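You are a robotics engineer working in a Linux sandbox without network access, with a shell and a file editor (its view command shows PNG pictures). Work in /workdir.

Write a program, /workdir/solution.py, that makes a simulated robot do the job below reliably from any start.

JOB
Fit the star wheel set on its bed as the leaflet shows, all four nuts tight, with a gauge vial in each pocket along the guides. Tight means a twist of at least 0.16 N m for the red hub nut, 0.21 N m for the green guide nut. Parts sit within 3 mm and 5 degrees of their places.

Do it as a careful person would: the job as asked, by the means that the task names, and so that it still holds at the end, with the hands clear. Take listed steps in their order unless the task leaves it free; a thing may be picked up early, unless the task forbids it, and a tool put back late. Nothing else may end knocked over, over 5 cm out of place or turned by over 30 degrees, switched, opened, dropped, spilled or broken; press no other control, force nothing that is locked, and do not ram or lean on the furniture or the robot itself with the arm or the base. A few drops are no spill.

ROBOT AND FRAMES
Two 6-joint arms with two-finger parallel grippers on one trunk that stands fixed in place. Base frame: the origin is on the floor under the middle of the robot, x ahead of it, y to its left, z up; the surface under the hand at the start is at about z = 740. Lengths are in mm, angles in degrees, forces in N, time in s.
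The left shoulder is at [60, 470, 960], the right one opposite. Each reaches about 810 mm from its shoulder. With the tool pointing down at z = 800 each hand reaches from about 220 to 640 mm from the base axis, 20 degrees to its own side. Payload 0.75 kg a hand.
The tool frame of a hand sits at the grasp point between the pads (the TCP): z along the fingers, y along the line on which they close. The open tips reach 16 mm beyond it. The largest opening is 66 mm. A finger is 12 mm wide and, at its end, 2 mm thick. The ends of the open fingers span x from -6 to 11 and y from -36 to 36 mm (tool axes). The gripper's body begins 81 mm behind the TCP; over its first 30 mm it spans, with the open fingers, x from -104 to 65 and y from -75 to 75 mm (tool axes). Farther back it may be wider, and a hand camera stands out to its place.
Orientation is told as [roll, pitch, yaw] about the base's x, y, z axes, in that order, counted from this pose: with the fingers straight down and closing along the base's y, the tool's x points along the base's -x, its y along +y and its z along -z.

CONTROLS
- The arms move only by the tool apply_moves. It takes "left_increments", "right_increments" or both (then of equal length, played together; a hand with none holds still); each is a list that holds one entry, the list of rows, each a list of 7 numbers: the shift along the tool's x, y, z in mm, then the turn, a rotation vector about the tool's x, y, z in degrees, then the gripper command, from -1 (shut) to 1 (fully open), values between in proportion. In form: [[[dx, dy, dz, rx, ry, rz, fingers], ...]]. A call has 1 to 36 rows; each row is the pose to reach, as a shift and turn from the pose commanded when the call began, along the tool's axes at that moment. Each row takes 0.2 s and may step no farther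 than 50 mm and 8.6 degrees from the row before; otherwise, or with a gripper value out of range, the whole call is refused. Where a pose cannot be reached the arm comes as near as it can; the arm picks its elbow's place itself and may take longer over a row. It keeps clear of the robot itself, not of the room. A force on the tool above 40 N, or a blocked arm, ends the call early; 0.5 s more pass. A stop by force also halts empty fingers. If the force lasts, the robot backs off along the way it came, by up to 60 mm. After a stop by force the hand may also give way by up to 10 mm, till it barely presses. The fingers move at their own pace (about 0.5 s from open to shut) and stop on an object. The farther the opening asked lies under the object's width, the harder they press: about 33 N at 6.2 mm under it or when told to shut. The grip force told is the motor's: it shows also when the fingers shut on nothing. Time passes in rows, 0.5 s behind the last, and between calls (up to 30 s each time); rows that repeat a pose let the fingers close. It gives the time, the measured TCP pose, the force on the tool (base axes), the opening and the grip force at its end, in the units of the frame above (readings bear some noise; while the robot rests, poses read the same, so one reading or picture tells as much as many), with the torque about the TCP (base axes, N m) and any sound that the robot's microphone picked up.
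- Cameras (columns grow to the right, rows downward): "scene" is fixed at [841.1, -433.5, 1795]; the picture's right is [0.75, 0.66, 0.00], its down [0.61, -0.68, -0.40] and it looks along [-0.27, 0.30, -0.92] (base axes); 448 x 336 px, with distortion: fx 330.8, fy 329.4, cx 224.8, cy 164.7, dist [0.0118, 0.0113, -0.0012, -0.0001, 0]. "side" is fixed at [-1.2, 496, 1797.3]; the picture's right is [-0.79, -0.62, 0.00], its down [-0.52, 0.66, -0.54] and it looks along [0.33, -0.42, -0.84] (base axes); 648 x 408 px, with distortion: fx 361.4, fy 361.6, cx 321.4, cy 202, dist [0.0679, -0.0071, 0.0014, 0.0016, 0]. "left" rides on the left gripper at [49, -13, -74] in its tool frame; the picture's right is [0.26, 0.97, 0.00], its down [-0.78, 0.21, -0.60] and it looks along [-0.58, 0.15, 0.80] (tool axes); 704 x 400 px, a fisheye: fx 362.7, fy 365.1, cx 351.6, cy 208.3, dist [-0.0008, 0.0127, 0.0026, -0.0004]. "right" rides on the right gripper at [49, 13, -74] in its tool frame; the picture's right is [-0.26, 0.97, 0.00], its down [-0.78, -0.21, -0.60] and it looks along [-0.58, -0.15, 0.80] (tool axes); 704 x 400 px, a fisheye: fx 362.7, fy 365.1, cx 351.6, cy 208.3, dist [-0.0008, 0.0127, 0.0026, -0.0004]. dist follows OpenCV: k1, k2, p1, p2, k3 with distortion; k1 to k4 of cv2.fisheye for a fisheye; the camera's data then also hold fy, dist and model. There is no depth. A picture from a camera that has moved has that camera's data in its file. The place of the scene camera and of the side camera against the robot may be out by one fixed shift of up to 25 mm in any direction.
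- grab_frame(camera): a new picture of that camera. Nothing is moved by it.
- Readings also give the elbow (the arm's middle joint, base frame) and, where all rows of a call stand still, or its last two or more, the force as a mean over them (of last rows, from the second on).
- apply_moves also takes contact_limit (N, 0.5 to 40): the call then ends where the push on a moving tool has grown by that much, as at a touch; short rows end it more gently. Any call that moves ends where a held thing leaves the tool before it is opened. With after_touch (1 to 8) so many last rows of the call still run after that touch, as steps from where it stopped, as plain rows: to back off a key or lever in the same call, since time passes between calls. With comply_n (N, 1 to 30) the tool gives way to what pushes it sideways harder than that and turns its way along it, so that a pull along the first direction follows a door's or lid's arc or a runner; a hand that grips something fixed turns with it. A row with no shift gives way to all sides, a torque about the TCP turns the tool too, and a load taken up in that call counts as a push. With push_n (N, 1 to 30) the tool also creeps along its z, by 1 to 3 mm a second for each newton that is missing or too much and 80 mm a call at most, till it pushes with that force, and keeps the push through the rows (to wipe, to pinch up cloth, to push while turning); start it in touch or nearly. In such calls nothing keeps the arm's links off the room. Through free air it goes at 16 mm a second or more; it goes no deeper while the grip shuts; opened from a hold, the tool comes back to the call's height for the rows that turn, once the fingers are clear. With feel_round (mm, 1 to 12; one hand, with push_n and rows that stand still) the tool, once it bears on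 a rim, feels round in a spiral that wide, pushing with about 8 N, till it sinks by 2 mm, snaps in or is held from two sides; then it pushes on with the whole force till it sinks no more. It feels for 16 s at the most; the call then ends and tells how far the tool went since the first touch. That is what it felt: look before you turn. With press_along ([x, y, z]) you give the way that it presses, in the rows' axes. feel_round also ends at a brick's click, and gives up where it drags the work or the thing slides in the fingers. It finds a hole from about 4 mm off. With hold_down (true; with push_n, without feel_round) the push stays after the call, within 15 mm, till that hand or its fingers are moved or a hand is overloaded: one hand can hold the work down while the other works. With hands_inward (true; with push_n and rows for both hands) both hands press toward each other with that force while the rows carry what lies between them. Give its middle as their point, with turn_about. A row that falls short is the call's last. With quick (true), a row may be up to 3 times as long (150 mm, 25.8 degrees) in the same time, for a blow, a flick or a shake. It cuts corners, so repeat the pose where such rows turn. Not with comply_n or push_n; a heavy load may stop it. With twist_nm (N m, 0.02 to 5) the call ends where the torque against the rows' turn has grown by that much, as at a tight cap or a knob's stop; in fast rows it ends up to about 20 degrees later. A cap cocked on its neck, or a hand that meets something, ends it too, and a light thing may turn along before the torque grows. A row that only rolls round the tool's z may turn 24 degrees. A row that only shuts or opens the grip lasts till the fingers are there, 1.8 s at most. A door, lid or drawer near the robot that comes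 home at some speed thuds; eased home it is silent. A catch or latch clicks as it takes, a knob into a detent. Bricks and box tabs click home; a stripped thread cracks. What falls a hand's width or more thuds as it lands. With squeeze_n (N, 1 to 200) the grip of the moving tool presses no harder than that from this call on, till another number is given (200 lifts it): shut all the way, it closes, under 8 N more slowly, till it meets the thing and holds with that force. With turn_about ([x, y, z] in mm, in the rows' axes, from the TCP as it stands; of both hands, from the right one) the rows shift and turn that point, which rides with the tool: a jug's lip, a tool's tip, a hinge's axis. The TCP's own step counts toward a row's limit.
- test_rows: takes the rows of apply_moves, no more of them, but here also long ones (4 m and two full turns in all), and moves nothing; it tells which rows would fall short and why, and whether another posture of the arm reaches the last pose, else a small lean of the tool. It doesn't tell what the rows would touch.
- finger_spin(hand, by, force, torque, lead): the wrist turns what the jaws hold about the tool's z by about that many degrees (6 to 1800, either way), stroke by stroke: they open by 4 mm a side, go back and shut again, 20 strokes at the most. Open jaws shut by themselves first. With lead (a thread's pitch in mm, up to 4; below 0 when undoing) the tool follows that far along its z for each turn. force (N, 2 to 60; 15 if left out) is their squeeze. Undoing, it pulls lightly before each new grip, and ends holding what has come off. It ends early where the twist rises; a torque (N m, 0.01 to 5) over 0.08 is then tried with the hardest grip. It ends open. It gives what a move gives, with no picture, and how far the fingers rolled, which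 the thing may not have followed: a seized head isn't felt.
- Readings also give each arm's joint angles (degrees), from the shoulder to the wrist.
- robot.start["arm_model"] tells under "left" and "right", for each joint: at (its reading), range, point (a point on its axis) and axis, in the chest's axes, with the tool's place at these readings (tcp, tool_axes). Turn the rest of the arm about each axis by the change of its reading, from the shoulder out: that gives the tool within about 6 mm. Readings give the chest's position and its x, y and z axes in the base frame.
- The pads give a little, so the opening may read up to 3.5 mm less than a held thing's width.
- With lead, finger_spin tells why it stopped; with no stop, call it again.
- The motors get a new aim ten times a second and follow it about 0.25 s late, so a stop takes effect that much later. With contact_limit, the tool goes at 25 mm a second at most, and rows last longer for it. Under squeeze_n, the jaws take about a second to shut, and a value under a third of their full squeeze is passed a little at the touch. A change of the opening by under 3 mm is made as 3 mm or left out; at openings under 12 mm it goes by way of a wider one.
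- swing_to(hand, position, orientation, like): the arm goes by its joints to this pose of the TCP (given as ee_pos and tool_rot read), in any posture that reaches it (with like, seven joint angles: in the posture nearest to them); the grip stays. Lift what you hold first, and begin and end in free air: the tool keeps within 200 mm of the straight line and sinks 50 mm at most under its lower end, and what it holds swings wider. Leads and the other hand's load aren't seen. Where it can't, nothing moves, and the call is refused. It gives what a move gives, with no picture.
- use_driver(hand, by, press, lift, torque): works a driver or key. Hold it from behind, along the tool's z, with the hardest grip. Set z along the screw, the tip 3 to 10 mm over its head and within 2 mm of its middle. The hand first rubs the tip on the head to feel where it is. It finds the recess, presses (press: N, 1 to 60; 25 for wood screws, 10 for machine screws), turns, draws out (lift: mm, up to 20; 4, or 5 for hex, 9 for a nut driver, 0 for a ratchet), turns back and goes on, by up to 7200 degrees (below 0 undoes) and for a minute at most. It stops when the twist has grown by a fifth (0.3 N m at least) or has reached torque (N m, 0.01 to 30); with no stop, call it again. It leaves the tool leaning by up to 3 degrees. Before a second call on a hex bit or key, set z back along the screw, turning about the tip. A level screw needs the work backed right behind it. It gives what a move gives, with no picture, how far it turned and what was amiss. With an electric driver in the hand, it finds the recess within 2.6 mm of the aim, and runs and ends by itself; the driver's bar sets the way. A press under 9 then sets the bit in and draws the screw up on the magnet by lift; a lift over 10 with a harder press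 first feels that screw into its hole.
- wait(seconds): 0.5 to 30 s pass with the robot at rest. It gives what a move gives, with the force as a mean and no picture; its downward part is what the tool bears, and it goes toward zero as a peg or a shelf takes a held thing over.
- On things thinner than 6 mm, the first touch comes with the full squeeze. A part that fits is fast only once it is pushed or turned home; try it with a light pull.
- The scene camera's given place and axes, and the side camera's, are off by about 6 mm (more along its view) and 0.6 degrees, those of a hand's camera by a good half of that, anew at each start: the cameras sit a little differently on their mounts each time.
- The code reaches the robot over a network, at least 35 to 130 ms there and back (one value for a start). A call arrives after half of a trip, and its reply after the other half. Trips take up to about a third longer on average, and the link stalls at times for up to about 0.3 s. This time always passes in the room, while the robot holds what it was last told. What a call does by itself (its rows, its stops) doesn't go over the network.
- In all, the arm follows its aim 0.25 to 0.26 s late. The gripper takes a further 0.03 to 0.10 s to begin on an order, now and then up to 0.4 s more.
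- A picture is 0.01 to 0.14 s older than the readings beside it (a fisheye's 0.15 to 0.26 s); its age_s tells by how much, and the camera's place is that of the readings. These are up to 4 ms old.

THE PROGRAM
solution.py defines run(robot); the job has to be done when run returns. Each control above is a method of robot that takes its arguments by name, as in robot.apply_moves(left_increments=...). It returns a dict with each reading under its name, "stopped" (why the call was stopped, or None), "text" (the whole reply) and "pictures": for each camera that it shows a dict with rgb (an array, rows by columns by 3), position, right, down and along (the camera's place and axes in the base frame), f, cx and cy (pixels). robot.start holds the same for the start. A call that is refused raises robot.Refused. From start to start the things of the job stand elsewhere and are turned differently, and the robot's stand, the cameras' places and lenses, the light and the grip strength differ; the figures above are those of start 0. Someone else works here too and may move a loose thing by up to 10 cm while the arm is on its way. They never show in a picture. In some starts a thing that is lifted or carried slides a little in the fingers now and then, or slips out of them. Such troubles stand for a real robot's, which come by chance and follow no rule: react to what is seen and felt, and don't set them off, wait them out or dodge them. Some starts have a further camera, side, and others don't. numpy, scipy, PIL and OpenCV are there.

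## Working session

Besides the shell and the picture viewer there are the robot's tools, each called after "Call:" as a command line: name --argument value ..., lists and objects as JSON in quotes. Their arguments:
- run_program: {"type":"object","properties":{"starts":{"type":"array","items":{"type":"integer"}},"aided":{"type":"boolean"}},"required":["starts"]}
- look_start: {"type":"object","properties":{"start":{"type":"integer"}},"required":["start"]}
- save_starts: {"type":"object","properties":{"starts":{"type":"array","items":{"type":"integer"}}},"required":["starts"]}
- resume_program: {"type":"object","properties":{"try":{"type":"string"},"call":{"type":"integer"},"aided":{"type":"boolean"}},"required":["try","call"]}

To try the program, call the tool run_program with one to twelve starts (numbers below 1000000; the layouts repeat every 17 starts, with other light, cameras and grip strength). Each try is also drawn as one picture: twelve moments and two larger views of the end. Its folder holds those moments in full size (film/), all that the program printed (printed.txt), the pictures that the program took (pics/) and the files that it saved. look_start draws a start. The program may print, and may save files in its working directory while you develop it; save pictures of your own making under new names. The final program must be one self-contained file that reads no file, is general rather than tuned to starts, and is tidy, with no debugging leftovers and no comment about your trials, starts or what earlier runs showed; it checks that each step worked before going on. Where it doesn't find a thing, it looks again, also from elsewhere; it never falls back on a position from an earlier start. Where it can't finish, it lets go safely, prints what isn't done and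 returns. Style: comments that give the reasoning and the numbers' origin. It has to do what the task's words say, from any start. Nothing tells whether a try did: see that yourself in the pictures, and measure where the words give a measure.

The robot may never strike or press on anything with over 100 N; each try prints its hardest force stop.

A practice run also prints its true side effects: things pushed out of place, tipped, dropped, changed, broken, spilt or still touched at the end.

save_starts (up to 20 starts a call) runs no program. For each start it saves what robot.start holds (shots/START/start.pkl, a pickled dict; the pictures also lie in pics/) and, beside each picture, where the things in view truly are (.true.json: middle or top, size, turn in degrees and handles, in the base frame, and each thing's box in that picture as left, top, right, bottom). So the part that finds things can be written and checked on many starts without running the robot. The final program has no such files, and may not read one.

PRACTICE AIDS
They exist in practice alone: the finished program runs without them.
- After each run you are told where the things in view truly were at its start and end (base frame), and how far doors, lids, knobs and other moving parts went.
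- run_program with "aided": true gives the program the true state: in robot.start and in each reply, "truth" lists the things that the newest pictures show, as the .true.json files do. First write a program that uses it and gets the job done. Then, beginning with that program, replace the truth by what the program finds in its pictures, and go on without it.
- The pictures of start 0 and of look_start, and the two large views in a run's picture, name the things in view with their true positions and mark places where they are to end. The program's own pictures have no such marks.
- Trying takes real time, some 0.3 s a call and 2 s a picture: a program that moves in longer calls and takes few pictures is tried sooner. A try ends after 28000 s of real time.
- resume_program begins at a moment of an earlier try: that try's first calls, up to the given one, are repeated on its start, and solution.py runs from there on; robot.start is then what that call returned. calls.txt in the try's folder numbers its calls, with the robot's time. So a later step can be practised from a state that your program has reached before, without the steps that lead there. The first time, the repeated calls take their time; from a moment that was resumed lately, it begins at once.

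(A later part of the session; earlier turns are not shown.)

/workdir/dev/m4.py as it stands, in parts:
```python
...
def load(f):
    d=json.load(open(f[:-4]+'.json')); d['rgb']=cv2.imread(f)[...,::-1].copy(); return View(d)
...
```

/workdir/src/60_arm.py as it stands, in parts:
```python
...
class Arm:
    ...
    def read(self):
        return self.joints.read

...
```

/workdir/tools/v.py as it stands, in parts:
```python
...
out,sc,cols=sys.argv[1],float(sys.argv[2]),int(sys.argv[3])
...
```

```bash
cd /workdir && cat src/70_world* src/75_room* src/80_plans* src/85_seats*
```

```text
# ---------------------------------------------------------------------------------------------
# The things on the table, and keeping track of them.
# ---------------------------------------------------------------------------------------------

# period: the turn after which a part looks the same (0: round).  The fingers take it where it is
# width wide, with their pads at the height grip and their tips no lower than floor.
Kind = namedtuple("Kind", "name shape count height radius period width grip floor")
KINDS = {kind.name: kind for kind in (
    Kind("bed", BED, 1, SHAFT_TOP, 166, 360, 0, 0, 0),
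    Kind("guide", GUIDE, 2, 10, 100, 360, 26, 0, 1.8),
    Kind("wheel", WHEEL, 2, 22, 64, 90, 44, 0, 12.3),
    Kind("vial", VIAL, 4, 62, 15, 0, 19.6, 58, 52.5),
    Kind("red nut", RED_NUT, 1, 26, 21.5, 60, 37, 18, 0),
    Kind("green nut", GREEN_NUT, 3, 26, 14.7, 60, 25, 20, 0),
    Kind("spacer", SPACER, 3, 12, 10, 0, 20, 10.5, 2.3),
    Kind("collar", COLLAR, 1, 12, 21, 0, 42, 0, 2.3))}


class Thing(Frame):
    def __init__(self, belief, kind, place, sigma):
        super().__init__(belief, None, place, sigma)
        self.kind, self.shape = kind, kind.shape
        self.fitted = False


class World:
    def __init__(self, robot):
        self.robot, self.belief = robot, Belief()
        self.arms = [Arm(robot, self.belief, side) for side in ("left", "right")]
        self.things = []
        self.bed = None
        self.area = None  # the outline of where the set was found: there is table for sure

    def add(self, kind, place, sigma):
        self.things.append(Thing(self.belief, kind, place, sigma))
        return self.things[-1]

    def clutter(self, but=None):
        return Clutter(self.bed, [thing for thing in self.things if thing is not but])

    def mark_area(self):
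        points = np.vstack([moved(thing.pose(), thing.shape.edges[:, :3]) for thing in self.things])
        self.area = cv2.convexHull(points[:, :2].astype(np.float32))

    def on_table(self, points):
        return all(cv2.pointPolygonTest(self.area, point, False) >= 0 for point in points[:, :2].tolist())

    def spots(self, spacing):
        (x0, y0), (x1, y1) = self.area[:, 0].min(0), self.area[:, 0].max(0)
        return [(x, y) for x in np.arange(x0 + 20, x1, spacing) for y in np.arange(y0 + 20, y1, spacing)]

    def match(self, arm, view, thing, shape=None):
        """Fits a thing where it is believed to be.  Gives the fit and the slopes to adopt it by."""
        back = inverse(arm.camera.pose())
        slopes = self.belief.slopes(arm.camera, thing)
        blockers = [(other.shape, back @ other.pose()) for other in self.things if other is not thing and shape is None]
        if thing is arm.held or thing is arm.tool:
            # Outlines right beside the fingers are wanted: they tell how deep a part sits in them.
            view = view.whole
            blockers.append((Fingers(arm.opening), inverse(arm.camera.local)))
        return fit(view, shape or thing.shape, back @ thing.pose(), self.belief.root(slopes), blockers), slopes

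    def observe(self, arm, view, thing, least=0.55, shape=None):
        """Corrects the belief by what a picture shows of a thing; tells whether it is there."""
        found, slopes = self.match(arm, view, thing, shape)
        # 22 is what six standard normal numbers' squares exceed once in a thousand times.
        if not found or found.support.mean() < least or found.state @ found.state > 22:
            return False
        self.belief.adopt(slopes, found)
        return True

    def find_fingers(self, arm, view):
        """Sets the camera's mount right by the fingertips in a picture."""
        seen = self.observe(arm, view, arm.tool, 0.8, Fingers(arm.opening))
        view.blind = finger_mask(view, inverse(arm.camera.local), arm.opening)
        return seen


# ---------------------------------------------------------------------------------------------
# Whether an arm has the reach, and its hand the room, for a pose.
# ---------------------------------------------------------------------------------------------

def strain(read):
    """What speaks against these joint readings: about 1 is awkward, infinite is out of reach."""
    _, shoulder, elbow, forearm, bend, roll = np.moveaxis(read, -1, 0)
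    out = UPPER_ARM[0] * np.cos(np.radians(shoulder)) + UPPER_ARM[2] * np.sin(np.radians(shoulder)) + FOREARM * np.sin(np.radians(shoulder + elbow))
    # The arm is straight at an elbow of 11 degrees and the wrist at a bend of 0: neither steers
    # well there.  Nearer than 230 mm to the waist's axis the hand comes close to the arm's foot.
    possible = ((shoulder < HIGHEST[1] - Arm.LAG_UP[1]) & (elbow > 15) & (np.abs(bend) > 4) & (bend > -98) & (bend < 118)
                & (np.abs(forearm) < 160) & (np.abs(roll) < 160) & (out > 230))
    cost = (np.clip((shoulder - 62) / 6, 0, None) ** 2 + np.clip((30 - elbow) / 12, 0, None) ** 2
            + np.clip((20 - np.abs(bend)) / 12, 0, None) ** 2 + (forearm / 110) ** 2 + (roll / 150) ** 2)
    return np.where(possible, cost, np.inf)


def crust(low, high, spacing):
    """Points on the faces of a box."""
    lines = [np.linspace(a, b, math.ceil((b - a) / spacing) + 1) for a, b in zip(low, high)]
    points = np.stack(np.meshgrid(*lines), -1).reshape(-1, 3)
    return points[((points == low) | (points == high)).any(1)]


def hand_cloud(arm, opening):
    """Points on the hand, in the tool's frame, and how far each is to keep from other things."""
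    fingers = []
    for side in (-1, 1):
        rings = finger_rings(opening, side)
        for first, last in zip(rings, rings[1:]):
            for ring in np.linspace(last, first, math.ceil((last[0, 2] - first[0, 2]) / 4), endpoint=False):
                fingers += [np.linspace(a, b, math.ceil(length(b - a) / 4), endpoint=False) for a, b in zip(ring, np.roll(ring, 1, 0))]
    fingers = np.vstack(fingers)
    camera = moved(arm.camera.local, crust((-8, -8, -15), (8, 8, 0), 4))
    body = np.vstack([crust((-35, -75, -115), (32, 75, -81), 8), crust((-104, -25, -130), (-35, 25, -81), 12),
                      crust((-33, -35, -230), (33, 35, -115), 12)])
    # The tips are steered by sight to a millimetre; the rest is known less well.
    return (np.vstack([fingers, camera, body]),
            np.r_[np.interp(fingers[:, 2], (-60, 5), (2.5, 0.8)), np.full(len(camera), 2.5), np.full(len(body), 4.0)])


class Clutter:
    """What stands in the way: the table, the leaflet behind the bed, and the things given."""

    FAR = 30.0  # greater distances are of no interest

    def __init__(self, bed, things):
        self.to_bed = inverse(bed.pose())
        self.things = [(thing.kind, inverse(thing.pose())) for thing in things]

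    def distance(self, points, more=(), table=True):
        """How far each point is from the nearest obstacle; more holds further kinds and poses."""
        x, y, z = moved(self.to_bed, points).T
        distance = np.max([175 - x, np.abs(y) - 235, z - 330], 0)
        if table:
            distance = np.minimum(distance, points[:, 2] - TABLE)
        for kind, back in self.things + [(kind, inverse(place)) for kind, place in more]:
            local = moved(back, points)
            near = (local[:, 2] < kind.height + self.FAR) & (np.hypot(local[:, 0], local[:, 1]) < kind.radius + self.FAR)
            if near.any():
                distance[near] = np.minimum(distance[near], kind.shape.distance(local[near]))
        return distance

    def crowding(self, cloud, tools, more=()):
        """What speaks against the hand at these poses: 0 with room to spare, infinite without."""
        points, margins = cloud
        room = np.inf
        for tool in tools:
            placed = moved(tool, points)
            low = placed[:, 2] < TABLE + 105  # the tallest thing is the red nut on the shaft
            if low.any():
                room = min(room, (self.distance(placed[low], more) / margins[low]).min())
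            if room < 1:
                return np.inf
        return 1.5 * max(0.0, 2.5 - room) ** 2


# ---------------------------------------------------------------------------------------------
# Planning how a part gets to its seat.  The bed lies at the end of both arms' reach, where the
# hand has to lean far, and a part keeps the lean it was taken with.  So it may have to be put
# down on the way, to be taken anew or by the other hand.
# ---------------------------------------------------------------------------------------------

# place: in the bed's frame.  The part is threaded on at the height entry above it, and may be let
# go from the height loose down.  It may go on askew by the angles in tilts.
Seat = namedtuple("Seat", "name kind place entry loose tilts")

LEANS = (8, 18, 26, 32, 38, 44, 50, 54, 58, 62, 66)
# Points of the pads to put on a part's middle.  Those at the very tips give reach, at a price.
PADS = (((3.3, 0, 10), 0.0), ((1, 0, 13.5), 1.5), ((0, 0, 15), 3.0), ((0, 0, 17), 7.0))
PAD = np.array(PADS[0][0])
GAPE = 13.0  # how much wider than a part the fingers open
CLEAR = TABLE + 105  # parts are carried with their undersides above this


def grasps(kind):
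    """The tool's poses in a part's frame, and their prices."""
    if kind.name == "guide":
        # Taken across its width, it hangs the worse the farther from its middle that is.
        bites = [(87 * heading(angle), angle + 90 * side, 3 * heading(angle)[1] ** 2, math.radians(side * angle % 90) * 87)
                 for size in range(20, 80, 8) for angle in (size, -size) for side in (1, -1)]
    else:
        phases = {"wheel": range(0, 90, 15), "red nut": [30], "green nut": [30]}.get(kind.name, [0])
        bites = [(0 * Z, phase, 0, 0) for phase in phases]
    tools, prices = [], []
    for lean in LEANS:
        for pad, price in PADS if lean >= 50 and kind.width < 26 else PADS[:1]:
            lowest_corner = tool_axes(0, lean)[2] @ (np.array([FINGER[-1, 2], 0, FINGER[-1, 0]]) - pad)
            for spot, phase, more, behind in bites:
                tools.append(tool_for(pad, spot + max(kind.grip, kind.floor - lowest_corner) * Z, phase, lean))
                # The nearest hole behind the fingers tells how a guide lies; the camera sees 36 mm back.
                prices.append(price + more + (lean / 70) ** 2 + 2 * (behind * heading(lean)[0] > 36))
    return np.array(tools), np.array(prices)


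def drawn_back(tools, by, up):
    return shifted(tools @ pose(-by * Z), up * Z)


def close_by(tools):
    return drawn_back(tools, 20, 8)


def afar(tools):
    """Where the hand looks at what it is to take: the camera sees little below the fingers' line."""
    return drawn_back(tools, 65, 14)


class Station:
    """A place to take or leave a part, with the cost for each arm, grasp and way it may lie."""

    def __init__(self, route, place, ways, prices=0.0):
        self.route, self.place, self.ways = route, place, ways
        places = place @ ways
        tools = places @ route.tools[:, None]
        over = shifted(tools, (CLEAR - places[:, 2, 3, None]) * Z)
        costs = []
        for arm in route.arms:
            read = arm.reading_for(tools)
            cost = strain(read)
            for other in (arm.reading_for(poses, read[..., 3]) for poses in (over, afar(tools))):
                cost = np.where(other[..., 4] * read[..., 4] > 0, np.maximum(cost, strain(other)), np.inf)
            costs.append(cost + prices)
        self.costs = np.array(costs).reshape(-1, len(ways))  # a row for each arm and grasp: a hold
        self.checked = np.zeros(self.costs.shape, bool)

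    def best(self, hold):
        """The arm, the grasp and the way the part lies that suit a hold best."""
        arm, grasp = divmod(hold, len(self.route.tools))
        return self.route.arms[arm], self.route.tools[grasp], self.ways[self.costs[hold].argmin()]

    def check(self, hold):
        """Adds the crowding to a hold's best way, which is slow; tells if that changed nothing."""
        way = self.costs[hold].argmin()
        if self.checked[hold, way]:
            return True
        arm, grasp, turned = self.best(hold)
        place = self.place @ turned
        tool = place @ grasp
        over = shifted(tool, (CLEAR - place[2, 3]) * Z)
        tools = [tool, close_by(tool), afar(tool), drawn_back(tool, 42, 11), between(tool, over, 0.2), between(afar(tool), over, 0.3)]
        crowding = self.route.clutter.crowding(self.route.clouds[arm], tools, [(self.route.part.kind, place)])
        self.costs[hold, way] += crowding
        self.checked[hold, way] = True
        return crowding == 0


def turnings(period, step):
    """The turns that leave a part looking the same."""
    return np.array([upright(0, 0, 0, angle) for angle in np.arange(0, 360, period or step)])


class Route:
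    """The cheapest way to a seat for a part that lies on the table or is held."""

    RELAY = 7.0  # the price of putting a part down once more

    def __init__(self, world, part, seat):
        self.world, self.part, self.arms = world, part, world.arms
        self.clutter = world.clutter(part)
        self.clouds = {arm: hand_cloud(arm, part.kind.width + GAPE) for arm in self.arms}
        self.tools, prices = grasps(part.kind)
        holders = [arm.held is part for arm in self.arms]
        if any(holders):
            self.tools, prices = np.r_[self.tools, [inverse(part.local)]], np.r_[prices, np.inf]
            self.origin = None
            self.in_hand = np.where(np.outer(holders, np.isinf(prices)), 0, np.inf).ravel()
        else:
            self.origin = Station(self, part.pose(), turnings(part.kind.period, 6))
        self.prices = np.tile(prices, len(self.arms))
        self.goal = self.seat_station(seat)
        self.cost, self.hold, self.target = self.search([])
        if self.cost > self.RELAY:
            self.cost, self.hold, self.target = self.search(self.relay_stations())

    def seat_station(self, seat):
        kind = seat.kind
        turns = turnings(0 if "nut" in kind.name else kind.period, 3)
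        heights = np.linspace(0, seat.loose, 1 + math.ceil(seat.loose / 5))
        ways, prices = [], []
        for tilt in seat.tilts:
            # It tilts about the fingers' closing line, and that is the same for all its grasps.
            askew = pose(axes=turn(-tilt * heading(azimuth_of(self.tools[-1]) + 90)))
            for height in heights:
                ways += list(pose(height * Z) @ turns @ askew)
                prices += [0.12 * height + 0.3 * tilt] * len(turns)
        return Station(self, self.world.bed.pose() @ seat.place, np.array(ways), np.array(prices))

    def relay_stations(self):
        """Free places on the table, among the spots where the set was found lying."""
        kind, stations = self.part.kind, []
        outline = kind.shape.edges[::12, :3] * (1, 1, 0) + 5 * Z
        yaws = np.arange(0, kind.period or 1, 30)
        for x, y in self.world.spots(70 if len(yaws) > 2 else 45):
            for yaw in yaws:
                place = upright(x, y, TABLE, yaw)
                points = moved(place, outline)
                if self.world.on_table(points) and self.clutter.distance(points, table=False).min() > 18:
                    stations.append(Station(self, place, turnings(kind.period, 15)))
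        return stations

    def search(self, relays):
        """The cost, the first hold and the first station of the best route by up to two relays."""
        table = np.array([station.costs.min(1) for station in relays]).reshape(-1, len(self.prices))
        while True:
            # onward[k][hold]: what is left to pay with that hold and k relays.
            onward, steps = [self.goal.costs.min(1)], []
            for _ in range(2 if relays else 0):
                retaken = table + self.prices + onward[-1]
                left = table + retaken.min(1)[:, None] + self.RELAY
                steps.append((left, retaken))
                onward.append(left.min(0))
            totals = np.array(onward) + (self.origin.costs.min(1) + self.prices if self.origin else self.in_hand)
            count, first = np.unravel_index(totals.argmin(), totals.shape)
            if np.isinf(totals.min()):
                return np.inf, None, None
            hold, stops, visited = first, [(self.origin, first)] if self.origin else [], []
            for left, retaken in steps[:count][::-1]:
                visited.append(left[:, hold].argmin())
                stops.append((relays[visited[-1]], hold))
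                hold = retaken[visited[-1]].argmin()
                stops.append((relays[visited[-1]], hold))
            if all([station.check(hold) for station, hold in stops + [(self.goal, hold)]]):
                return totals.min(), first, relays[visited[0]] if visited else self.goal
            for k in visited:
                table[k] = relays[k].costs.min(1)


def seats():
    """The leaflet's steps, each a list of seats; within a step the farthest comes first."""
    def seat(name, kind, at, z, top, loose=0, tilts=(0,)):
        return Seat(name, KINDS[kind], pose((*at[:2], z)), top - z, loose, tilts)

    hub, posts = 0 * Z, list(zip(("middle", "left", "right"), POSTS))
    return [
        seat("the collar", "collar", hub, 0, SHAFT_TOP, 10),
        seat("the lower guide", "guide", hub, 12, POST_TOP, 10),
        seat("the lower wheel", "wheel", hub, 12, SHAFT_TOP, 10),
        *(seat(f"the {name} spacer", "spacer", at, 22, POST_TOP, 33, (0, 4, 8)) for name, at in posts),
        seat("the upper guide", "guide", hub, 34, POST_TOP, 10),
        seat("the upper wheel", "wheel", hub, 34, SHAFT_TOP, 5),
        *(seat(f"the {name} green nut", "green nut", at, 52.3, POST_TOP, 3, (0, 4)) for name, at in posts),
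        seat("the red nut", "red nut", hub, 64, SHAFT_TOP),
        *(seat(f"the vial at {angle} degrees", "vial", 58 * heading(angle), 0, 44, 17) for angle in (22.5, -22.5, 67.5, -67.5))]
```

```bash
cd /workdir && cat src/90_handling* dev/h.py dev/x0.py dev/spy.py dev/y1.py dev/y2.py
```

```text
# ---------------------------------------------------------------------------------------------
# Taking a part, carrying it and leaving it.
# ---------------------------------------------------------------------------------------------

RESTING = np.array([1.5, 1.5, 0.3, 0.1, 0.1, 3.0])  # how unsure a part is that was left on the table
SEATED = np.array([0.4, 0.4, 0.4, 0.3, 0.3, 0.5])  # the holes have half a millimetre of play


def unsure(kind, sigma):
    """A round part's turn about its axis can't be seen, and so isn't doubted."""
    return np.array(sigma) * [1, 1, 1, 1, 1, 1 if kind.period else 0.01]


def over(tool, place):
    """The pose straight above, at which a part that has this place is clear of everything."""
    return shifted(tool, (CLEAR - place[2, 3]) * Z)


class Handling:
    def __init__(self, world):
        self.world = world

    def travel(self, arm, tool, roll=0.0):
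        """Swings to a pose, as much higher as it takes to pass over everything."""
        world, first, last = self.world, arm.read, arm.reading_for(tool, roll)
        if np.isnan(last).any():
            raise Trouble(f"a place is too far for the {arm.side} arm")
        points = hand_cloud(arm, arm.opening)[0][::3]
        if arm.held:
            points = np.vstack([points, moved(arm.held.local, arm.held.shape.edges[::10, :3])])
        clutter = world.clutter(arm.held)
        for raised in np.outer((0, 4, 8, 14, 22), np.eye(6)[1]):
            rooms = [clutter.distance(moved(arm.tool_at(read - raised), points)).min() for read in np.linspace(first, last, 25)]
            if min(rooms) > 20:
                break
        corners = (first - raised, last - raised, last) if raised.any() else (last,)
        if arm.held:
            arm.carry(*corners)
        else:
            for corner in corners:
                arm.swing(corner)

    def park(self, arm):
        """Takes a hand up and back on its own side, out of the other's way."""
        tool = pose(arm.shoulder[:3, 3] + (280, 0, 20), tool_axes(0, 10))
        if length(arm.tool.pose()[:3, 3] - tool[:3, 3]) > 60:
            self.travel(arm, tool)

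    def go_over(self, arm, tool, place):
        for other in self.world.arms:
            if other is not arm:
                self.park(other)
        self.travel(arm, over(tool, place), arm.reading_for(tool)[3])

    def see(self, arm, *things):
        """Takes a picture and corrects the belief by these things; gives those that it shows."""
        view = arm.look()
        return [thing for thing in things if self.world.observe(arm, view, thing)]

    def stack(self):
        return [self.world.bed] + [thing for thing in self.world.things if thing.fitted]

    def see_held(self, arm, *things, slip=1.0):
        """Looks at some things and at the held part, which may have slid by about slip mm."""
        part, view = arm.held, arm.look()
        if abs(arm.opening - part.kind.width) > 5:
            raise Trouble(f"the {part.kind.name} is not in the fingers")
        for thing in things:
            self.world.observe(arm, view, thing)
        grasp = inverse(part.local)
        pivot = upright(*moved(grasp, PAD), azimuth_of(grasp))
        for size in (slip, 4.0):
            # The pads leave it free to slide between them and to tip about the closing line.
            part.doubt(unsure(part.kind, size * np.array([1, 0.1, 1, 0.3, 2, 0.5])), pivot=pivot)
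            if self.world.observe(arm, view, part):
                return
        raise Trouble(f"the {part.kind.name} does not lie in the fingers as it should")

    def take(self, route):
        part, kind = route.part, route.part.kind
        arm, grasp, way = route.origin.best(route.hold)

        def goal():
            return part.pose() @ way @ grasp

        self.go_over(arm, goal(), part.pose())
        arm.set_grip(kind.width + GAPE)
        for approach, doubt in ((afar, 2.0), (close_by, 0.3)):
            arm.glide(approach(goal()), step=20)
            part.doubt(unsure(kind, doubt * np.array([1, 1, 0, 0, 0, 1])))
            if not self.see(arm, part):
                raise Trouble(f"the {kind.name} is not where it was")
        arm.glide(shifted(goal(), 3 * Z), step=6)
        arm.glide(goal(), fine=True)
        arm.trim(goal(), PAD, within=0.7)
        arm.set_grip(0, squeeze_n=200)
        # Closing, the fingers push the part to their middle.
        place = part.pose()
        aside = moved(inverse(arm.tool.pose()), goal()[:3, 3])[1]
        part.put(arm.tool, shifted(place, -aside * arm.tool.pose()[:3, 1]), unsure(kind, (0.3, 0.3, 0.3, 0.3, 0.3, 2)))
        arm.held = part
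        arm.glide(over(arm.tool.pose(), place))
        self.see_held(arm, slip=1.5)

    def let_go(self, arm, parent, place, sigma):
        """Opens the hand and draws it back to where it sees the part."""
        part = arm.held
        arm.set_grip(part.kind.width + GAPE)
        arm.held = None
        part.put(parent, place, unsure(part.kind, sigma))
        arm.glide(close_by(arm.tool.pose()), afar(arm.tool.pose()), step=8)

    def rise(self, arm):
        """Takes the empty hand up until it is clear of everything."""
        tool = arm.tool.pose()
        arm.glide(shifted(tool, max(0.0, CLEAR + 25 - tool[2, 3]) * Z), step=25)

    def put_down(self, route):
        arm, grasp, way = route.target.best(route.hold)
        part, place = arm.held, route.target.place @ way
        self.go_over(arm, place @ grasp, place)
        self.see_held(arm)
        arm.glide(shifted(place @ inverse(part.local), 12 * Z), step=15)
        # The table's height is known to 2 mm or so, and the arm gives as much to 4 N.
        arm.glide(shifted(place @ inverse(part.local), -2.5 * Z), step=3, fine=True)
        self.let_go(arm, None, upright(*part.pose()[:2, 3], TABLE, yaw_of(part.pose())), RESTING)
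        seen = self.see(arm, part)
        self.rise(arm)
        if not seen:
            raise Trouble(f"the {part.kind.name} did not stay where it was put down")

    def thread_on(self, route, seat):
        """Lowers the held part on to its seat, and lets go of it."""
        arm, grasp, way = route.goal.best(route.hold)
        bed, part, release = self.world.bed, arm.held, way[2, 3]
        outward = about(2, arm.azimuth_to(moved(bed.pose(), seat.place[:3, 3])))

        def goal(height, out=0.0, aside=0.0):
            place = bed.pose() @ seat.place @ shifted(way, (height - release) * Z)
            return shifted(place @ inverse(part.local), outward @ (out, aside, 0))

        def height_now():
            return (inverse(bed.pose() @ seat.place) @ part.pose())[2, 3]

        def weave(height, first, last, width):
            """Rubs the part outward and from side to side, pressed down, until it sinks.

            The wrist gives way outward under the push, and the shoulder moves smoothly only
            while it keeps its direction: so the search runs that way, 0.4 mm to a sweep.
            """
            for out in np.arange(first, last, 0.8):
                if height_now() < height - 3.5:
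                    break
                path = [arm.read]
                for k in range(1, 7):
                    path.append(arm.solve(goal(height - 5, out + 0.8 * k / 6, width * heading(60 * k)[1]), path[-1]))
                    path[-1][1] = max(path[-1][1], path[-2][1])
                arm.play(arm.commands(path[1:], fine=True))

        self.go_over(arm, goal(release), bed.pose() @ seat.place @ way)
        self.see_held(arm, *self.stack())
        for first, last, width in ((-1, 3, 1.8), (-3.5, 4, 2.2), (-5, 5, 3), (-5, 5, 3)):
            arm.glide(goal(seat.entry + 10, first))
            self.see_held(arm, *self.stack(), slip=0.3)
            arm.glide(goal(seat.entry + 2, first), goal(seat.entry - 5, first), step=2, fine=True)
            weave(seat.entry, first, last, width)
            self.see_held(arm, *self.stack(), slip=0.5)
            if height_now() < seat.entry - 2.7:
                break
            arm.glide(shifted(arm.tool.pose(), 10 * Z), step=4)
        else:
            raise Trouble(f"{seat.name} does not go on")
        # From here on the stud guides it.  Friction would wedge it if it bore outward on the stud.
        for _ in range(4):
            if height_now() < release + 2.5:
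                break
            start = height_now()
            arm.glide(goal(max(release - 2, start - 25), -1), step=3, fine=True)
            if height_now() > max(release + 2.5, start - 18):
                weave(height_now(), -3, -0.7, 1.5)
        yaw = yaw_of(inverse(bed.pose()) @ part.pose())
        yaw -= wrap(yaw, part.kind.period) if part.kind.name in ("guide", "wheel") else 0
        self.let_go(arm, bed, bed.pose() @ seat.place @ upright(0, 0, 0, yaw), SEATED * (1, 1, 1, 1, 1, 4))
        part.fitted = True
        seen = self.see(arm, *self.stack())
        self.rise(arm)
        if part not in seen:
            raise Trouble(f"{seat.name} is not seen on its seat")


# ======== development harness ========
import sys,pickle,io,base64,time,traceback,zlib
np.set_printoptions(precision=2,suppress=True,linewidth=220)
OUT=open('out.txt','w',buffering=1)
def say(*a): print(*a,file=OUT)
class Proxy:
    def __init__(s,r,n=0): s.r=r; s.n=n; s.start=r.start; s.Refused=r.Refused; s.last=r.start; s.truth=r.start.get('truth'); s.t=r.start.get('t',0)
    def __getattr__(s,k):
        f=getattr(s.r,k)
        def g(**kw):
            s.n+=1; r=f(**kw); s.last=r; s.truth=r.get('truth',s.truth); s.t=r.get('t',s.t)
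            for key in r:
                if 'sound' in key or 'hear' in key: say('  SOUND',s.n,key,r[key])
            if r.get('stopped'): say('  STOP',s.n,r['stopped'])
            return r
        return g
NAMES={'star wheel':'wheel','curved guide':'guide','gauge vial':'vial','red hub nut':'red nut','green guide nut':'green nut','post spacer':'spacer','shaft collar':'collar'}
def tp(t):
    W=upright(*t['centre'][:2],t['foot_top_z'][0],t['yaw'])
    return W@upright(0,0,0,90)@pose((-42.2,0,0)) if t['name']=='curved guide' else W@upright(0,0,0,30) if 'nut' in t['name'] else W
def truths(robot):
    T=robot.truth or []
    return [t for t in (T['things'] if isinstance(T,dict) else T) if t['name'] in NAMES]
def tnear(W,thing):
    T=[t for t in truths(W.robot) if NAMES[t['name']]==thing.kind.name]
    if not T: return None
    t=min(T,key=lambda t:length(tp(t)[:3,3]-thing.pose()[:3,3])); return (t['centre'],t['foot_top_z'],t['yaw'],t['tilt'])
def snap(W,arm,view,tag,sc=1.5):
    im=cv2.resize(view.rgb[...,::-1],None,fx=sc,fy=sc,interpolation=cv2.INTER_CUBIC).copy(); back=inverse(arm.camera.pose())
    th=[(t.shape,back@t.pose()) for t in W.things]
    for k,(s,f) in enumerate(th):
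        p,_=sighted(view,s,f,[t for j,t in enumerate(th) if j!=k and length(t[1][:3,3]-f[:3,3])<200],400)
        if len(p):
            for u,v in view.pixels(moved(f,p))[::2]: cv2.circle(im,(int(((u+.5)*sc-.5)*16),int(((v+.5)*sc-.5)*16)),10,(255,0,255),-1,cv2.LINE_AA,4)
    cv2.imwrite(f's{W.robot.n:04d}_{tag}.jpg',im[::-1,::-1],[cv2.IMWRITE_JPEG_QUALITY,88])
def _named():
    d={'kind:'+k:v for k,v in KINDS.items()}; d.update({'shape:'+k:v.shape for k,v in KINDS.items()}); return d
def checkpoint(W,name,extra=None):
    W.arms[0].rest(); ids={id(v):k for k,v in _named().items()}; ids[id(W.robot)]='robot'
    class P(pickle.Pickler):
        def persistent_id(s,o): return 'class:'+o.__name__ if isinstance(o,type) and globals().get(o.__name__) is o and o.__module__==World.__module__ else ids.get(id(o))
        def reducer_override(s,o):
            if type(o).__module__==World.__module__ and not isinstance(o,type):
                return (tuple.__new__,(type(o),tuple(o))) if isinstance(o,tuple) else (object.__new__,(type(o),),o.__dict__)
            return NotImplemented
    b=io.BytesIO(); P(b).dump((W,extra)); open(f'ck_{name}_{W.robot.n}.txt','w').write(f"\nCK=({W.robot.n},'{base64.b64encode(zlib.compress(b.getvalue())).decode()}')\n"); say('checkpoint',name,W.robot.n)
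def restore(robot):
    P=Proxy(robot,CK[0]); d=_named(); d['robot']=P
    class U(pickle.Unpickler):
        def persistent_load(s,k): return globals()[k[6:]] if k.startswith('class:') else d[k]
    return U(io.BytesIO(zlib.decompress(base64.b64decode(CK[1])))).load()
def guarded(f):
    def run(robot):
        try: f(robot)
        except Exception: say(traceback.format_exc()); print(traceback.format_exc()[-400:])
    return run

def az(arm,p): return bearing(np.asarray(p)-arm.shoulder[:3,3])
def st(arm,m=''): say(f'{m:10s} n={arm.robot.n} t={arm.robot.t:.0f} q',arm.read,'lag',arm.command-arm.read,'tcp',arm.tool.pose()[:3,3],'f',arm.force,'tq',arm.torque,'w',arm.opening)
def see(W,arm,things,tag,least=.5):
    v=arm.look(); o=[]
    for t in things:
        f,sl=W.match(arm,v,t)
        if f is None: o.append(f'{t.kind.name}:none'); continue
        d=gap(inverse(inverse(arm.camera.pose())@t.pose())@f.pose,pose()); ok=f.support.mean()>least and f.state@f.state<22
        o.append(f'{t.kind.name}:{ok} {f.support.mean():.2f} n{len(f.support)} chi{f.state@f.state:.1f} {d}')
        if ok: W.belief.adopt(sl,f)
    say('  see',W.robot.n,tag,' | '.join(o)); snap(W,arm,v,tag); return v
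def begin(robot,hub=614.5,sides=(0,1)):
    W=World(Proxy(robot)); W.bed=W.add(KINDS['bed'],upright(hub,30,750,0),(1,1,.3,.05,.05,.3))
    for t in truths(W.robot): W.add(KINDS[NAMES[t['name']]],tp(t),(1.5,1.5,.3,.1,.1,2))
    for arm in W.arms: say('fingers',W.find_fingers(arm,View(robot.start['pictures'][arm.side])))
    for arm in W.arms: arm.swing(arm.reading_for(tool_for((0,0,0),(330,440*arm.sign,980),0,10)))
    for k in sides:
        arm=W.arms[k]; c=W.bed.pose()[:3,3]
        for da,lean,d in ((0,35,170),(-25,40,150),(25,30,150),(0,45,120)):
            arm.swing(arm.reading_for(tool_for((10,0,d),c+(-20,0,20),az(arm,c)+da,lean))); see(W,arm,[W.bed],'bed')
        say(arm.joints.offsets)
        arm.swing(arm.reading_for(tool_for((0,0,0),(330,440*arm.sign,980),0,10)))
    return W
def near(W,name,p): return min((t for t in W.things if t.kind.name==name),key=lambda t:length(t.pose()[:2,3]-p[:2]))

# ---- logging wrappers
def _wrap(cls,name,before=None,after=None):
    f=getattr(cls,name)
    def g(s,*a,**k):
        if before: before(s,*a,**k)
        r=f(s,*a,**k)
        if after: after(s,r,*a,**k)
        return r
    setattr(cls,name,g)
G={'W':None,'view':None,'log':[],'seat':None}
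def desc(st,hold):
    arm,g,way=st.best(hold); T=st.place@way@g
    return f"{arm.side[0]} ({st.place[0,3]:.0f},{st.place[1,3]:.0f}) L{180-tilt_of(T):.0f} a{wrap(azimuth_of(T)-arm.azimuth_to(T[:3,3])):.0f} h{way[2,3]:.0f} t{tilt_of(way):.0f} c{st.costs[hold].min():.1f} q{np.round(arm.reading_for(T)[1:5]).astype(int).tolist()}"
def r1(v): return '['+' '.join('%.1f'%x for x in np.ravel(v))+']'
def flush():
    if G['view']:
        arm,v,n=G['view']; say(f'   look {n}',' | '.join(G['log'])); G['log']=[]; G['view']=None
        G['snap'](arm,v,n)
def _snap(arm,view,n,sc=1.25):
    W=G['W']; im=cv2.resize(view.rgb[...,::-1],None,fx=sc,fy=sc,interpolation=cv2.INTER_CUBIC).copy(); back=inverse(G['cam'])
    th=[(s,back@f) for s,f in G['poses']]
    for k,(s,f) in enumerate(th):
        if length(f[:3,3])>330: continue
        p,_=sighted(view,s,f,[t for j,t in enumerate(th) if j!=k and length(t[1][:3,3]-f[:3,3])<200],200)
        if len(p):
            for u,v in view.pixels(moved(f,p))[::2]: cv2.circle(im,(int(((u+.5)*sc-.5)*16),int(((v+.5)*sc-.5)*16)),10,(255,0,255),-1,cv2.LINE_AA,4)
    cv2.imwrite(f's{n:04d}.jpg',im[::-1,::-1],[cv2.IMWRITE_JPEG_QUALITY,85])
G['snap']=_snap
def _keep(arm): G['cam']=arm.camera.pose(); G['poses']=[(t.shape,t.pose()) for t in G['W'].things]
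def _looked(s,v): G['view']=(s,v,s.robot.n); _keep(s)
_wrap(Arm,'look',lambda s:flush(),_looked)
_match=World.match
def match(s,arm,view,thing,shape=None):
    f,sl=_match(s,arm,view,thing,shape); nm=thing.kind.name.replace(' nut','N') if hasattr(thing,'kind') else 'fingers'
    if f is not None:
        if shape is None and G.get('fits') is not None:
            back=inverse(arm.camera.pose())
            if G.get('lastview') is not view: G['lastview']=view; pickle.dump(('view',s.robot.n,cv2.imencode('.png',view.rgb)[1],np.packbits(view.blind),view.focal,view.centre,view.dist),G['fits'])
            pickle.dump(('fit',thing.kind.name,thing is arm.held,f.pose,f.support.mean(),[(o.kind.name,back@o.pose()) for o in s.things if o is not thing]),G['fits']); G['fits'].flush()
        d=gap(inverse(inverse(arm.camera.pose())@thing.pose())@f.pose,pose())
        G['log'].append(f'{nm}{"*" if thing is arm.held else ""} {f.support.mean():.2f} n{len(f.support)} x{f.state@f.state:.0f}'+(' '+r1(d) if not getattr(thing,'fitted',0) or np.abs(d).max()>1 else ''))
    elif not getattr(thing,'fitted',0): G['log'].append(nm+' none')
    return f,sl
World.match=match
_wrap(World,'observe',None,lambda s,r,arm,*a,**k:_keep(arm))
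def rel(arm):
    W=G['W']; p=arm.held; seat=G['seat']
    if p is None or seat is None: return ''
    T=inverse(W.bed.pose()@seat.place)@p.pose()
    if length(T[:2,3])>30: return ''
    a=azimuth_of(arm.tool.pose())-yaw_of(W.bed.pose()); R=about(2,-a)
    return f'rel {r1(R@T[:3,3])} tilt {r1((R@T[:3,2])[:2]*57.3)}'+(f' yaw {wrap(yaw_of(T),p.kind.period):.1f}' if p.kind.name in('guide','wheel') else '')
def _played(s,r,*a,**k):
    x=rel(s)
    if x: say(f'     n{s.robot.n}',x,'lag %.2f'%(s.command-s.read)[1],'q1 %.1f'%s.read[1],'f',r1(s.force),'w',s.opening)
_wrap(Arm,'play',lambda *a,**k:flush(),_played)
_wrap(Arm,'_swing',lambda *a,**k:flush())
def _take(s,route): flush(); say(f'TAKE n{s.world.robot.n} t{s.world.robot.t:.0f} {route.part.kind.name} cost {route.cost:.1f} p{route.prices[route.hold]:.1f}',desc(route.origin,route.hold),'->',desc(route.target,route.hold))
def _taken(s,r,route):
    flush(); arm,grasp,way=route.origin.best(route.hold); p=route.part; A=inverse(p.local); B=way@grasp; R=about(2,-azimuth_of(B))
    say('  hold err',r1(R@(moved(A,PAD)-moved(B,PAD))),r1(R@gap(A,B)[3:]),'w',arm.opening,'truth',tnear(s.world,p))
_wrap(Handling,'take',_take,_taken)
_wrap(Handling,'put_down',lambda s,route:say(f'PUT n{s.world.robot.n} t{s.world.robot.t:.0f}',desc(route.target,route.hold)))
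def _thread(s,route,seat): G['seat']=seat; say(f'THREAD n{s.world.robot.n} t{s.world.robot.t:.0f} {seat.name} entry {seat.entry:.1f}',desc(route.goal,route.hold))
def _threaded(s,r,route,seat): flush(); G['seat']=None; say('  DONE',seat.name,tnear(s.world,route.part))
_wrap(Handling,'thread_on',_thread,_threaded)
_note0=Arm._note
def _note(s,reply):
    before=s.read.copy()
    try: _note0(s,reply)
    finally:
        if G.get('moves') is not None: pickle.dump((s.robot.n,s.side,before,s.read,s.command,s.held and s.held.kind.name,s.force,s.torque,s.opening,G['seat'] is not None),G['moves']); G['moves'].flush()
Arm._note=_note
G['moves']=open('moves.pkl','wb'); G['fits']=open('fits.pkl','wb')

def setup(robot):
    P=Proxy(robot); W=G['W']=World(P); H=Handling(W)
    hub=564.5 if max(t['centre'][0] for t in truths(P) if 'guide'==NAMES[t['name']])<678 else 614.5
    W.bed=W.add(KINDS['bed'],upright(hub,30,752,0),(1,1,.5,.05,.05,.3))
    for arm in W.arms: W.find_fingers(arm,View(robot.start['pictures'][arm.side]))
    T={tuple(t['centre']):t for t in truths(P)}
    for arm in W.arms: H.park(arm)
    for c in ('scene',): P.grab_frame(camera=c); T.update({tuple(t['centre']):t for t in truths(P)})
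    for t in T.values(): W.add(KINDS[NAMES[t['name']]],tp(t),unsure(KINDS[NAMES[t['name']]],(1.5,1.5,.3,.1,.1,2)))
    W.mark_area(); say('things',len(W.things),hub)
    for arm in W.arms:
        c=W.bed.pose()[:3,3]
        for da,lean,d in ((0,35,170),(-25,40,150),(25,30,150),(0,45,120)):
            H.travel(arm,tool_for((10,0,d),c+(-20,0,20),az(arm,c)+da,lean)); H.see(arm,W.bed)
        flush(); say(arm.joints.offsets); H.park(arm)
    return W,H
def fill(W,H,seat):
    for k in range(6):
        route=min((Route(W,p,seat) for p in W.things if p.kind is seat.kind and not p.fitted),key=lambda r:r.cost); part=route.part
        try: H.take(route)
        except Trouble as e:
            flush(); say('TROUBLE',e)
            if 'not where' not in str(e): raise
            arm=route.origin.best(route.hold)[0]; H.rise(arm); H.park(arm); W.robot.grab_frame(camera='scene')
            others=[p for p in W.things if p is not part and p.kind is part.kind]
            T=[t for t in truths(W.robot) if NAMES[t['name']]==part.kind.name and all(length(tp(t)[:3,3]-o.pose()[:3,3])>12 for o in others)]
            part.put(None,tp(T[0]),unsure(part.kind,(3,3,.3,.1,.1,2))); continue
        route=Route(W,part,seat)
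        if route.target is route.goal: H.thread_on(route,seat); return part
        H.put_down(route)
def work(W,H,first,last):
    for k in range(first,last):
        try: fill(W,H,seats()[k])
        except Trouble as e:
            flush(); say('TROUBLE',e); print('TROUBLE',k,e)
            if 'not seen' not in str(e): return
        checkpoint(W,f's{k+1}')
@guarded
def run(robot):
    W,H=setup(robot); checkpoint(W,'s0'); work(W,H,0,16)
```

```bash
cd /workdir && cat tools/l.sh tools/v.py dev/lib.py; ls runs/029_start2 | tail -30; tail -40 runs/029_start2/out.txt | cut -c1-230
```

```text
# l.sh run start pattern [looks]: the THREAD blocks that match
awk -v pat="$3" '/^THREAD|^TAKE|^PUT|^TIGHT/{p=($0~pat)} p{print}' runs/$1_start$2/out.txt | grep -v "checkpoint" | { if [ -z "$4" ]; then grep -v "^   look"; else cat; fi; } | sed 's/ w [0-9.]*$//; s/tilt //; s/ q1 / /; s/^ *//; s/rel //; s/-0\.0 /0 /g; s/ 0\.0/ 0/g' | cut -c1-${5:-170}
import sys,cv2,numpy as np
# usage: v.py out scale cols files...  (hand pictures are turned upright)
out,sc,cols=sys.argv[1],float(sys.argv[2]),int(sys.argv[3])
ims=[]
for f in sys.argv[4:]:
    crop=None
    if '@' in f: f,c=f.split('@'); crop=[int(x) for x in c.split(',')]
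    im=cv2.imread(f)
    if im.shape[:2]==(400,704): im=im[::-1,::-1]
    if crop: im=im[crop[1]:crop[3],crop[0]:crop[2]]
    im=cv2.resize(im,None,fx=sc,fy=sc,interpolation=cv2.INTER_CUBIC).copy()
    cv2.putText(im,f.split('/')[-1],(5,15),0,0.5,(0,255,255),1)
    ims.append(im)
h=max(i.shape[0] for i in ims); w=max(i.shape[1] for i in ims)
ims=[cv2.copyMakeBorder(i,0,h-i.shape[0],0,w-i.shape[1],0) for i in ims]
while len(ims)%cols: ims.append(ims[0]*0)
cv2.imwrite(out,np.vstack([np.hstack(ims[i:i+cols]) for i in range(0,len(ims),cols)]))
import glob,pickle,sys,time,json,os
for f in sorted(glob.glob('/workdir/src/[0-9]*.py')): exec(compile(open(f).read(),f,'exec'))
np.set_printoptions(precision=2,suppress=True,linewidth=200)
def draw(view,things,sc=2,col=(0,255,255),im=None,most=3000,blockers=None):
    "things: list of (shape, pose in camera)"
    if im is None:
        im=cv2.resize(view.rgb[...,::-1],None,fx=sc,fy=sc,interpolation=cv2.INTER_CUBIC).copy()
        m=cv2.resize(view.blind.astype(np.uint8),None,fx=sc,fy=sc,interpolation=cv2.INTER_NEAREST)>0; im[m,2]=np.maximum(im[m,2],70)
    for k,(s,f) in enumerate(things):
        p,_=sighted(view,s,f,[t for j,t in enumerate(things) if j!=k] if blockers is None else blockers,most)
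        if len(p):
            for u,v in view.pixels(moved(f,p)): cv2.circle(im,(int(((u+.5)*sc-.5)*16),int(((v+.5)*sc-.5)*16)),10,col,-1,cv2.LINE_AA,4)
    return im
def sheet(ims,cols,name='view/a.png',flip=True,labels=None):
    ims=[(i[::-1,::-1] if flip else i).copy() for i in ims]
    for k,i in enumerate(ims): cv2.putText(i,str(labels[k] if labels else k),(5,20),0,0.6,(0,255,0),2)
    h=max(i.shape[0] for i in ims); w=max(i.shape[1] for i in ims)
    ims=[cv2.copyMakeBorder(i,0,h-i.shape[0],0,w-i.shape[1],0) for i in ims]
    while len(ims)%cols: ims.append(ims[0]*0)
    cv2.imwrite(name,np.vstack([np.hstack(ims[i:i+cols]) for i in range(0,len(ims),cols)]))
NAMES={'star wheel':'wheel','curved guide':'guide','gauge vial':'vial','red hub nut':'red nut','green guide nut':'green nut','post spacer':'spacer','shaft collar':'collar'}
def tp(t):
    W=upright(*t['centre'][:2],t['foot_top_z'][0],t['yaw'])
    return W@upright(0,0,0,90)@pose((-42.2,0,0)) if t['name']=='curved guide' else W@upright(0,0,0,30) if 'nut' in t['name'] else W
class Fake:
    def __init__(s,n): s.start=pickle.load(open(f'/workdir/shots/{n}/start.pkl','rb'))
def feed(arm,e):
    q7=np.insert(np.round(e['q'],1)*arm.signs,2,0); s=arm.side
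    arm.take({s+'_width':e['w'],s+'_wrist_force':[0,0,0],s+'_torque':[0,0,0],s+'_joint angles':q7,s+'_ee_pos':e['p'],s+'_tool_rot':Rotation.from_matrix(e['R']@TOOL_DOWN).as_euler('xyz',degrees=True)})
    v=View(e['pic']); v.blind=finger_mask(v,inverse(arm.camera.local),arm.opening); return v
def fits(path):
    f=open(path,'rb'); out=[]
    while True:
        try: e=pickle.load(f)
        except EOFError: return out
        if e[0]=='view':
            n=e[1]; v=View(dict(rgb=cv2.imdecode(e[2],1),f=e[4][0],fy=e[4][1],cx=e[5][0],cy=e[5][1],dist=e[6],model='fisheye',position=(0,0,0),right=X,down=Y,along=Z)); v.blind=np.unpackbits(e[3]).reshape(400,704)>0
        else: out.append(dict(n=n,view=v,kind=e[1],held=e[2],pose=e[3],share=e[4],others=e[5]))
def unwrap(v,p,c=0*Z,W=14,z0=-4,z1=16,S=14):
    eye=inverse(p)[:3,3]; lat=unit(np.cross(Z,eye-c)); u,z=np.meshgrid(np.arange(-W,W,1/S),np.arange(z1,z0,-1/S))
    return cv2.remap(v.rgb[...,::-1].copy(),v.pixels(moved(p,c+u[...,None]*lat+z[...,None]*Z)).astype(np.float32),None,cv2.INTER_CUBIC)
s0248.jpg
s0251.jpg
s0259.jpg
s0262.jpg
s0265.jpg
s0270.jpg
s0276.jpg
s0284.jpg
s0287.jpg
s0293.jpg
s0296.jpg
s0299.jpg
s0302.jpg
s0307.jpg
s0315.jpg
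s0318.jpg
s0324.jpg
s0327.jpg
s0330.jpg
s0333.jpg
s0339.jpg
s0347.jpg
s0350.jpg
s0358.jpg
s0361.jpg
s0367.jpg
s0370.jpg
s0373.jpg
s0376.jpg
solution.py
   look 307 bed 0.60 n422 x1 [0.1 -0.1 -0.2 0.0 -0.1 0.1] | guide 0.75 n548 x3 | wheel 0.73 n440 x12 | guide 0.68 n323 x3 | spacer 0.75 n29 x0
  DONE the upper guide ([656.0, 30.0, 791.0], [786.0, 796.0], -90.0, 0)
checkpoint s7 309
TAKE n309 t412 wheel cost 2.2 p0.5 r (702,-208) L50 a38 h0 t0 c1.3 q[67, 48, 56, 41] -> r (614,30) L50 a3 h0 t0 c0.4 q[66, 41, 5, 22]
   look 315 wheel 0.71 n718 x0 [-0.5 0.1 -0.0 0.1 0.1 0.3]
   look 318 wheel 0.76 n719 x1 [0.2 -0.2 0.4 0.1 0.0 0.1]
   look 324 wheel* 0.71 n633 x0 [-0.4 0.3 0.3 -0.0 0.0 -0.5]
  hold err [1.0 -0.1 -0.8] [-0.2 -0.5 0.3] w 41.8 truth ([700.0, -208.0, 847.0], [835.0, 859.0], -75.0, 1)
THREAD n324 t431 the upper wheel entry 38.0 r (614,30) L50 a3 h0 t0 c1.2 q[66, 42, 5, 21]
     n325 rel [0.1 -0.7 61.0] tilt [-0.3 0.4] yaw -0.1 lag -0.14 q1 60.2 f [2.2 1.3 -0.3] w 41.8
   look 327 bed 0.73 n22 x1 [-0.4 -0.2 -0.2 0.0 0.1 -0.1] | guide 0.89 n187 x4 | wheel* 0.68 n634 x0 [-0.0 -0.1 -0.1 -0.1 -0.0 0.1]
     n328 rel [-2.6 -0.4 44.5] tilt [0.4 0.3] yaw 0.0 lag -0.49 q1 60.9 f [0.6 2.1 0.7] w 41.8
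   look 330 bed 0.47 n33 x2 [0.2 0.4 0.0 -0.1 0.1 -0.0] | guide 0.83 n157 x1 | wheel 0.32 n25 x1 | guide 0.63 n105 x0 | wheel* 0.72 n634 x0 [-0.0 -0.0 -0.0 0.0 -0.0 -0.0]
     n331 rel [-2.8 0.3 29.1] tilt [0.7 -0.2] yaw 0.0 lag -0.76 q1 62.3 f [-2.0 -2.0 0.1] w 41.8
   look 333 bed 0.29 n39 x2 [-0.1 0.4 0.3 0.0 0.0 0.1] | guide 0.74 n148 x1 | wheel 0.57 n90 x2 | guide 0.61 n113 x2 | wheel* 0.67 n634 x0 [0.0 -0.1 0.0 -0.0 -0.0 -0.0]
     n334 rel [-0.1 -0.3 7.0] tilt [-0.2 0.2] yaw -0.1 lag -0.43 q1 64.7 f [-2.2 -3.2 2.1] w 41.8
     n335 rel [0.1 -0.5 0.3] tilt [-0.4 0.1] yaw -0.1 lag -0.30 q1 65.4 f [-1.0 -0.6 3.8] w 41.8
     n336 rel [0.1 -0.6 -0.6] tilt [-0.4 0.0] yaw -0.1 lag -0.40 q1 65.5 f [-4.0 -2.5 4.1] w 57.0
   look 339 bed 0.59 n309 x4 [0.4 -1.0 -0.5 0.0 0.0 -0.0] | wheel 0.78 n662 x5 | guide 0.79 n662 x5 | wheel 0.35 n23 x0 | guide 0.50 n127 x3 | spacer 0.45 n26 x1 | spacer 0.42 n15 x0
  DONE the upper wheel ([614.0, 30.0, 797.0], [786.0, 808.0], -90.0, 0)
checkpoint s8 341
TAKE n341 t457 green nut cost 3.4 p0.8 l (468,64) L62 a-22 h0 t0 c0.4 q[46, 104, 44, -40] -> l (702,30) L62 a-8 h0 t0 c2.2 q[70, 36, -36, 14]
   look 347 greenN 0.77 n203 x1 [-0.9 2.1 -0.3 -0.0 0.0 0.3]
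   look 350 greenN 0.53 n274 x1 [-0.0 0.5 -0.0 -0.1 0.0 1.2]
TROUBLE the green nut is not where it was
TAKE n353 t473 green nut cost 3.4 p0.8 l (468,64) L62 a-22 h0 t0 c0.4 q[46, 104, 44, -40] -> l (702,30) L62 a-8 h0 t0 c2.2 q[70, 36, -36, 14]
   look 358 greenN 0.78 n203 x0 [-0.7 2.1 0.0 -0.1 0.0 0.4]
   look 361 greenN 0.59 n277 x1 [0.0 0.0 -0.3 -0.1 0.0 0.9]
   look 367 greenN* 0.63 n281 x2 [0.0 -0.9 0.6 -2.7 -0.4 -0.6]
  hold err [1.1 0.1 0.3] [-0.4 2.6 0.5] w 24.7 truth ([466.0, 64.0, 860.0], [846.0, 873.0], -6.0, 0)
THREAD n367 t490 the middle green nut entry 7.7 l (702,30) L63 a8 h0 t4 c3.4 q[69, 37, 40, 12]
     n368 rel [-1.6 1.1 38.3] tilt [-3.6 -0.4] lag -0.19 q1 64.8 f [-6.5 5.5 1.6] w 24.7
   look 370 bed none | greenN* 0.61 n282 x0 [-0.0 -0.1 -0.0 -0.0 -0.1 -0.3]
     n371 rel [-1.5 0.5 16.8] tilt [-3.7 0.1] lag -0.44 q1 67.0 f [1.3 -1.1 0.8] w 24.7
   look 373 bed 0.56 n59 x4 [0.6 1.4 0.0 0.1 -0.0 0.1] | guide 0.90 n147 x2 | greenN* 0.64 n282 x0 [-0.0 -0.1 -0.0 -0.0 -0.1 0.0]
     n374 rel [-1.3 0.9 3.2] tilt [-3.9 0.1] lag -0.31 q1 68.5 f [-1.5 2.2 3.3] w 24.7
   look 376 bed 0.36 n34 x2 [0.2 0.2 0.4 -0.0 0.1 0.0] | wheel 0.88 n45 x3 | guide 0.87 n357 x11 | greenN* 0.60 n262 x0 [-0.0 -0.1 -0.0 0.1 0.0 0.0]
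     n377 rel [-0.9 0.9 0.4] tilt [-3.7 -0.0] lag -0.51 q1 68.7 f [-2.9 4.9 2.3] w 37.7
  STOP 378 stopped in row 3 (left hand): the force on the tool passed its limit at 56 N (the readings are from after the stop); the commanded pose is now the measured one
TROUBLE the left arm was stopped: stopped in row 3 (left hand): the force on the tool passed its limit at 56 N (the readings are from after the stop); the commanded pose is now the measured one
```

```bash
cd /workdir && cat >> dev/lib.py <<'E'
def moves(path):
    f=open(path,'rb'); out=[]
    while True:
        try: out.append(pickle.load(f))
        except EOFError: return out
E
cat > dev/t1.py <<'E'
exec(open('dev/lib.py').read())
for e in moves('runs/029_start2/moves.pkl')[-6:]: print(e[0],e[2],e[3],e[4],e[6],e[7])
E
python dev/t1.py; tail -5 runs/029_start2/calls.txt | cut -c1-900; ls runs/029_start2 runs/029_start2/film | grep -v "^s0\|^ck" ; python tools/v.py view/a.png 0.8 2 runs/029_start2/s0373.jpg runs/029_start2/s0376.jpg
```

```text
365 [-35.17  46.   105.22  41.48 -40.3  -26.2 ] [-35.38  29.57 108.38  56.17 -32.03 -44.21] [-35.4   27.01 108.31  56.67 -31.95 -44.65] [ 3.3 -2.1 -3.8] [-0.12 -0.02 -0.06]
368 [-35.38  29.51 108.42  56.38 -32.01 -44.32] [-36.22  64.76  39.2   32.48  14.62 -42.73] [-36.39  64.57  37.74  31.9   14.78 -42.44] [-6.5  5.5  1.6] [-0.05 -0.08 -0.01]
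371 [-36.24  65.05  38.7   31.69  14.8  -42.42] [-36.27  67.01  38.92  37.19  13.08 -48.23] [-36.42  66.57  38.93  37.69  12.62 -48.7 ] [ 1.3 -1.1  0.8] [0.08 0.09 0.05]
374 [-36.32  67.03  39.04  37.67  12.97 -48.64] [-36.12  68.5   38.62  40.49  12.07 -51.62] [-36.09  68.19  38.04  41.04  11.64 -52.06] [-1.5  2.2  3.3] [0.02 0.04 0.05]
377 [-36.12  68.54  38.61  40.67  11.99 -51.83] [-36.14  68.7   38.63  40.97  11.98 -51.93] [-36.09  68.19  38.04  41.04  11.64 -52.06] [-2.9  4.9  2.3] [-0.06 -0.03 -0.05]
378 [-36.14  68.7   38.63  40.97  11.98 -51.93] [-36.04  67.75  41.89  44.66  10.81 -56.94] [ -37.44   46.54   68.95   90.74    8.92 -103.21] [ 1.4 -3.  -1.3] [0.06 0.06 0.08]
374 501.4 s apply_moves
375 502.6 s wait
376 502.7 s grab_frame
377 504.3 s apply_moves
378 505.6 s apply_moves
runs/029_start2:
calls.txt
film
film.png
fits.pkl
moves.pkl
out.txt
pics
printed.txt
solution.py

runs/029_start2/film:
00_0s.png
01_22s.png
02_47s.png
03_76s.png
04_100s.png
05_133s.png
06_179s.png
07_223s.png
08_280s.png
09_349s.png
10_438s.png
11_506s.png
```

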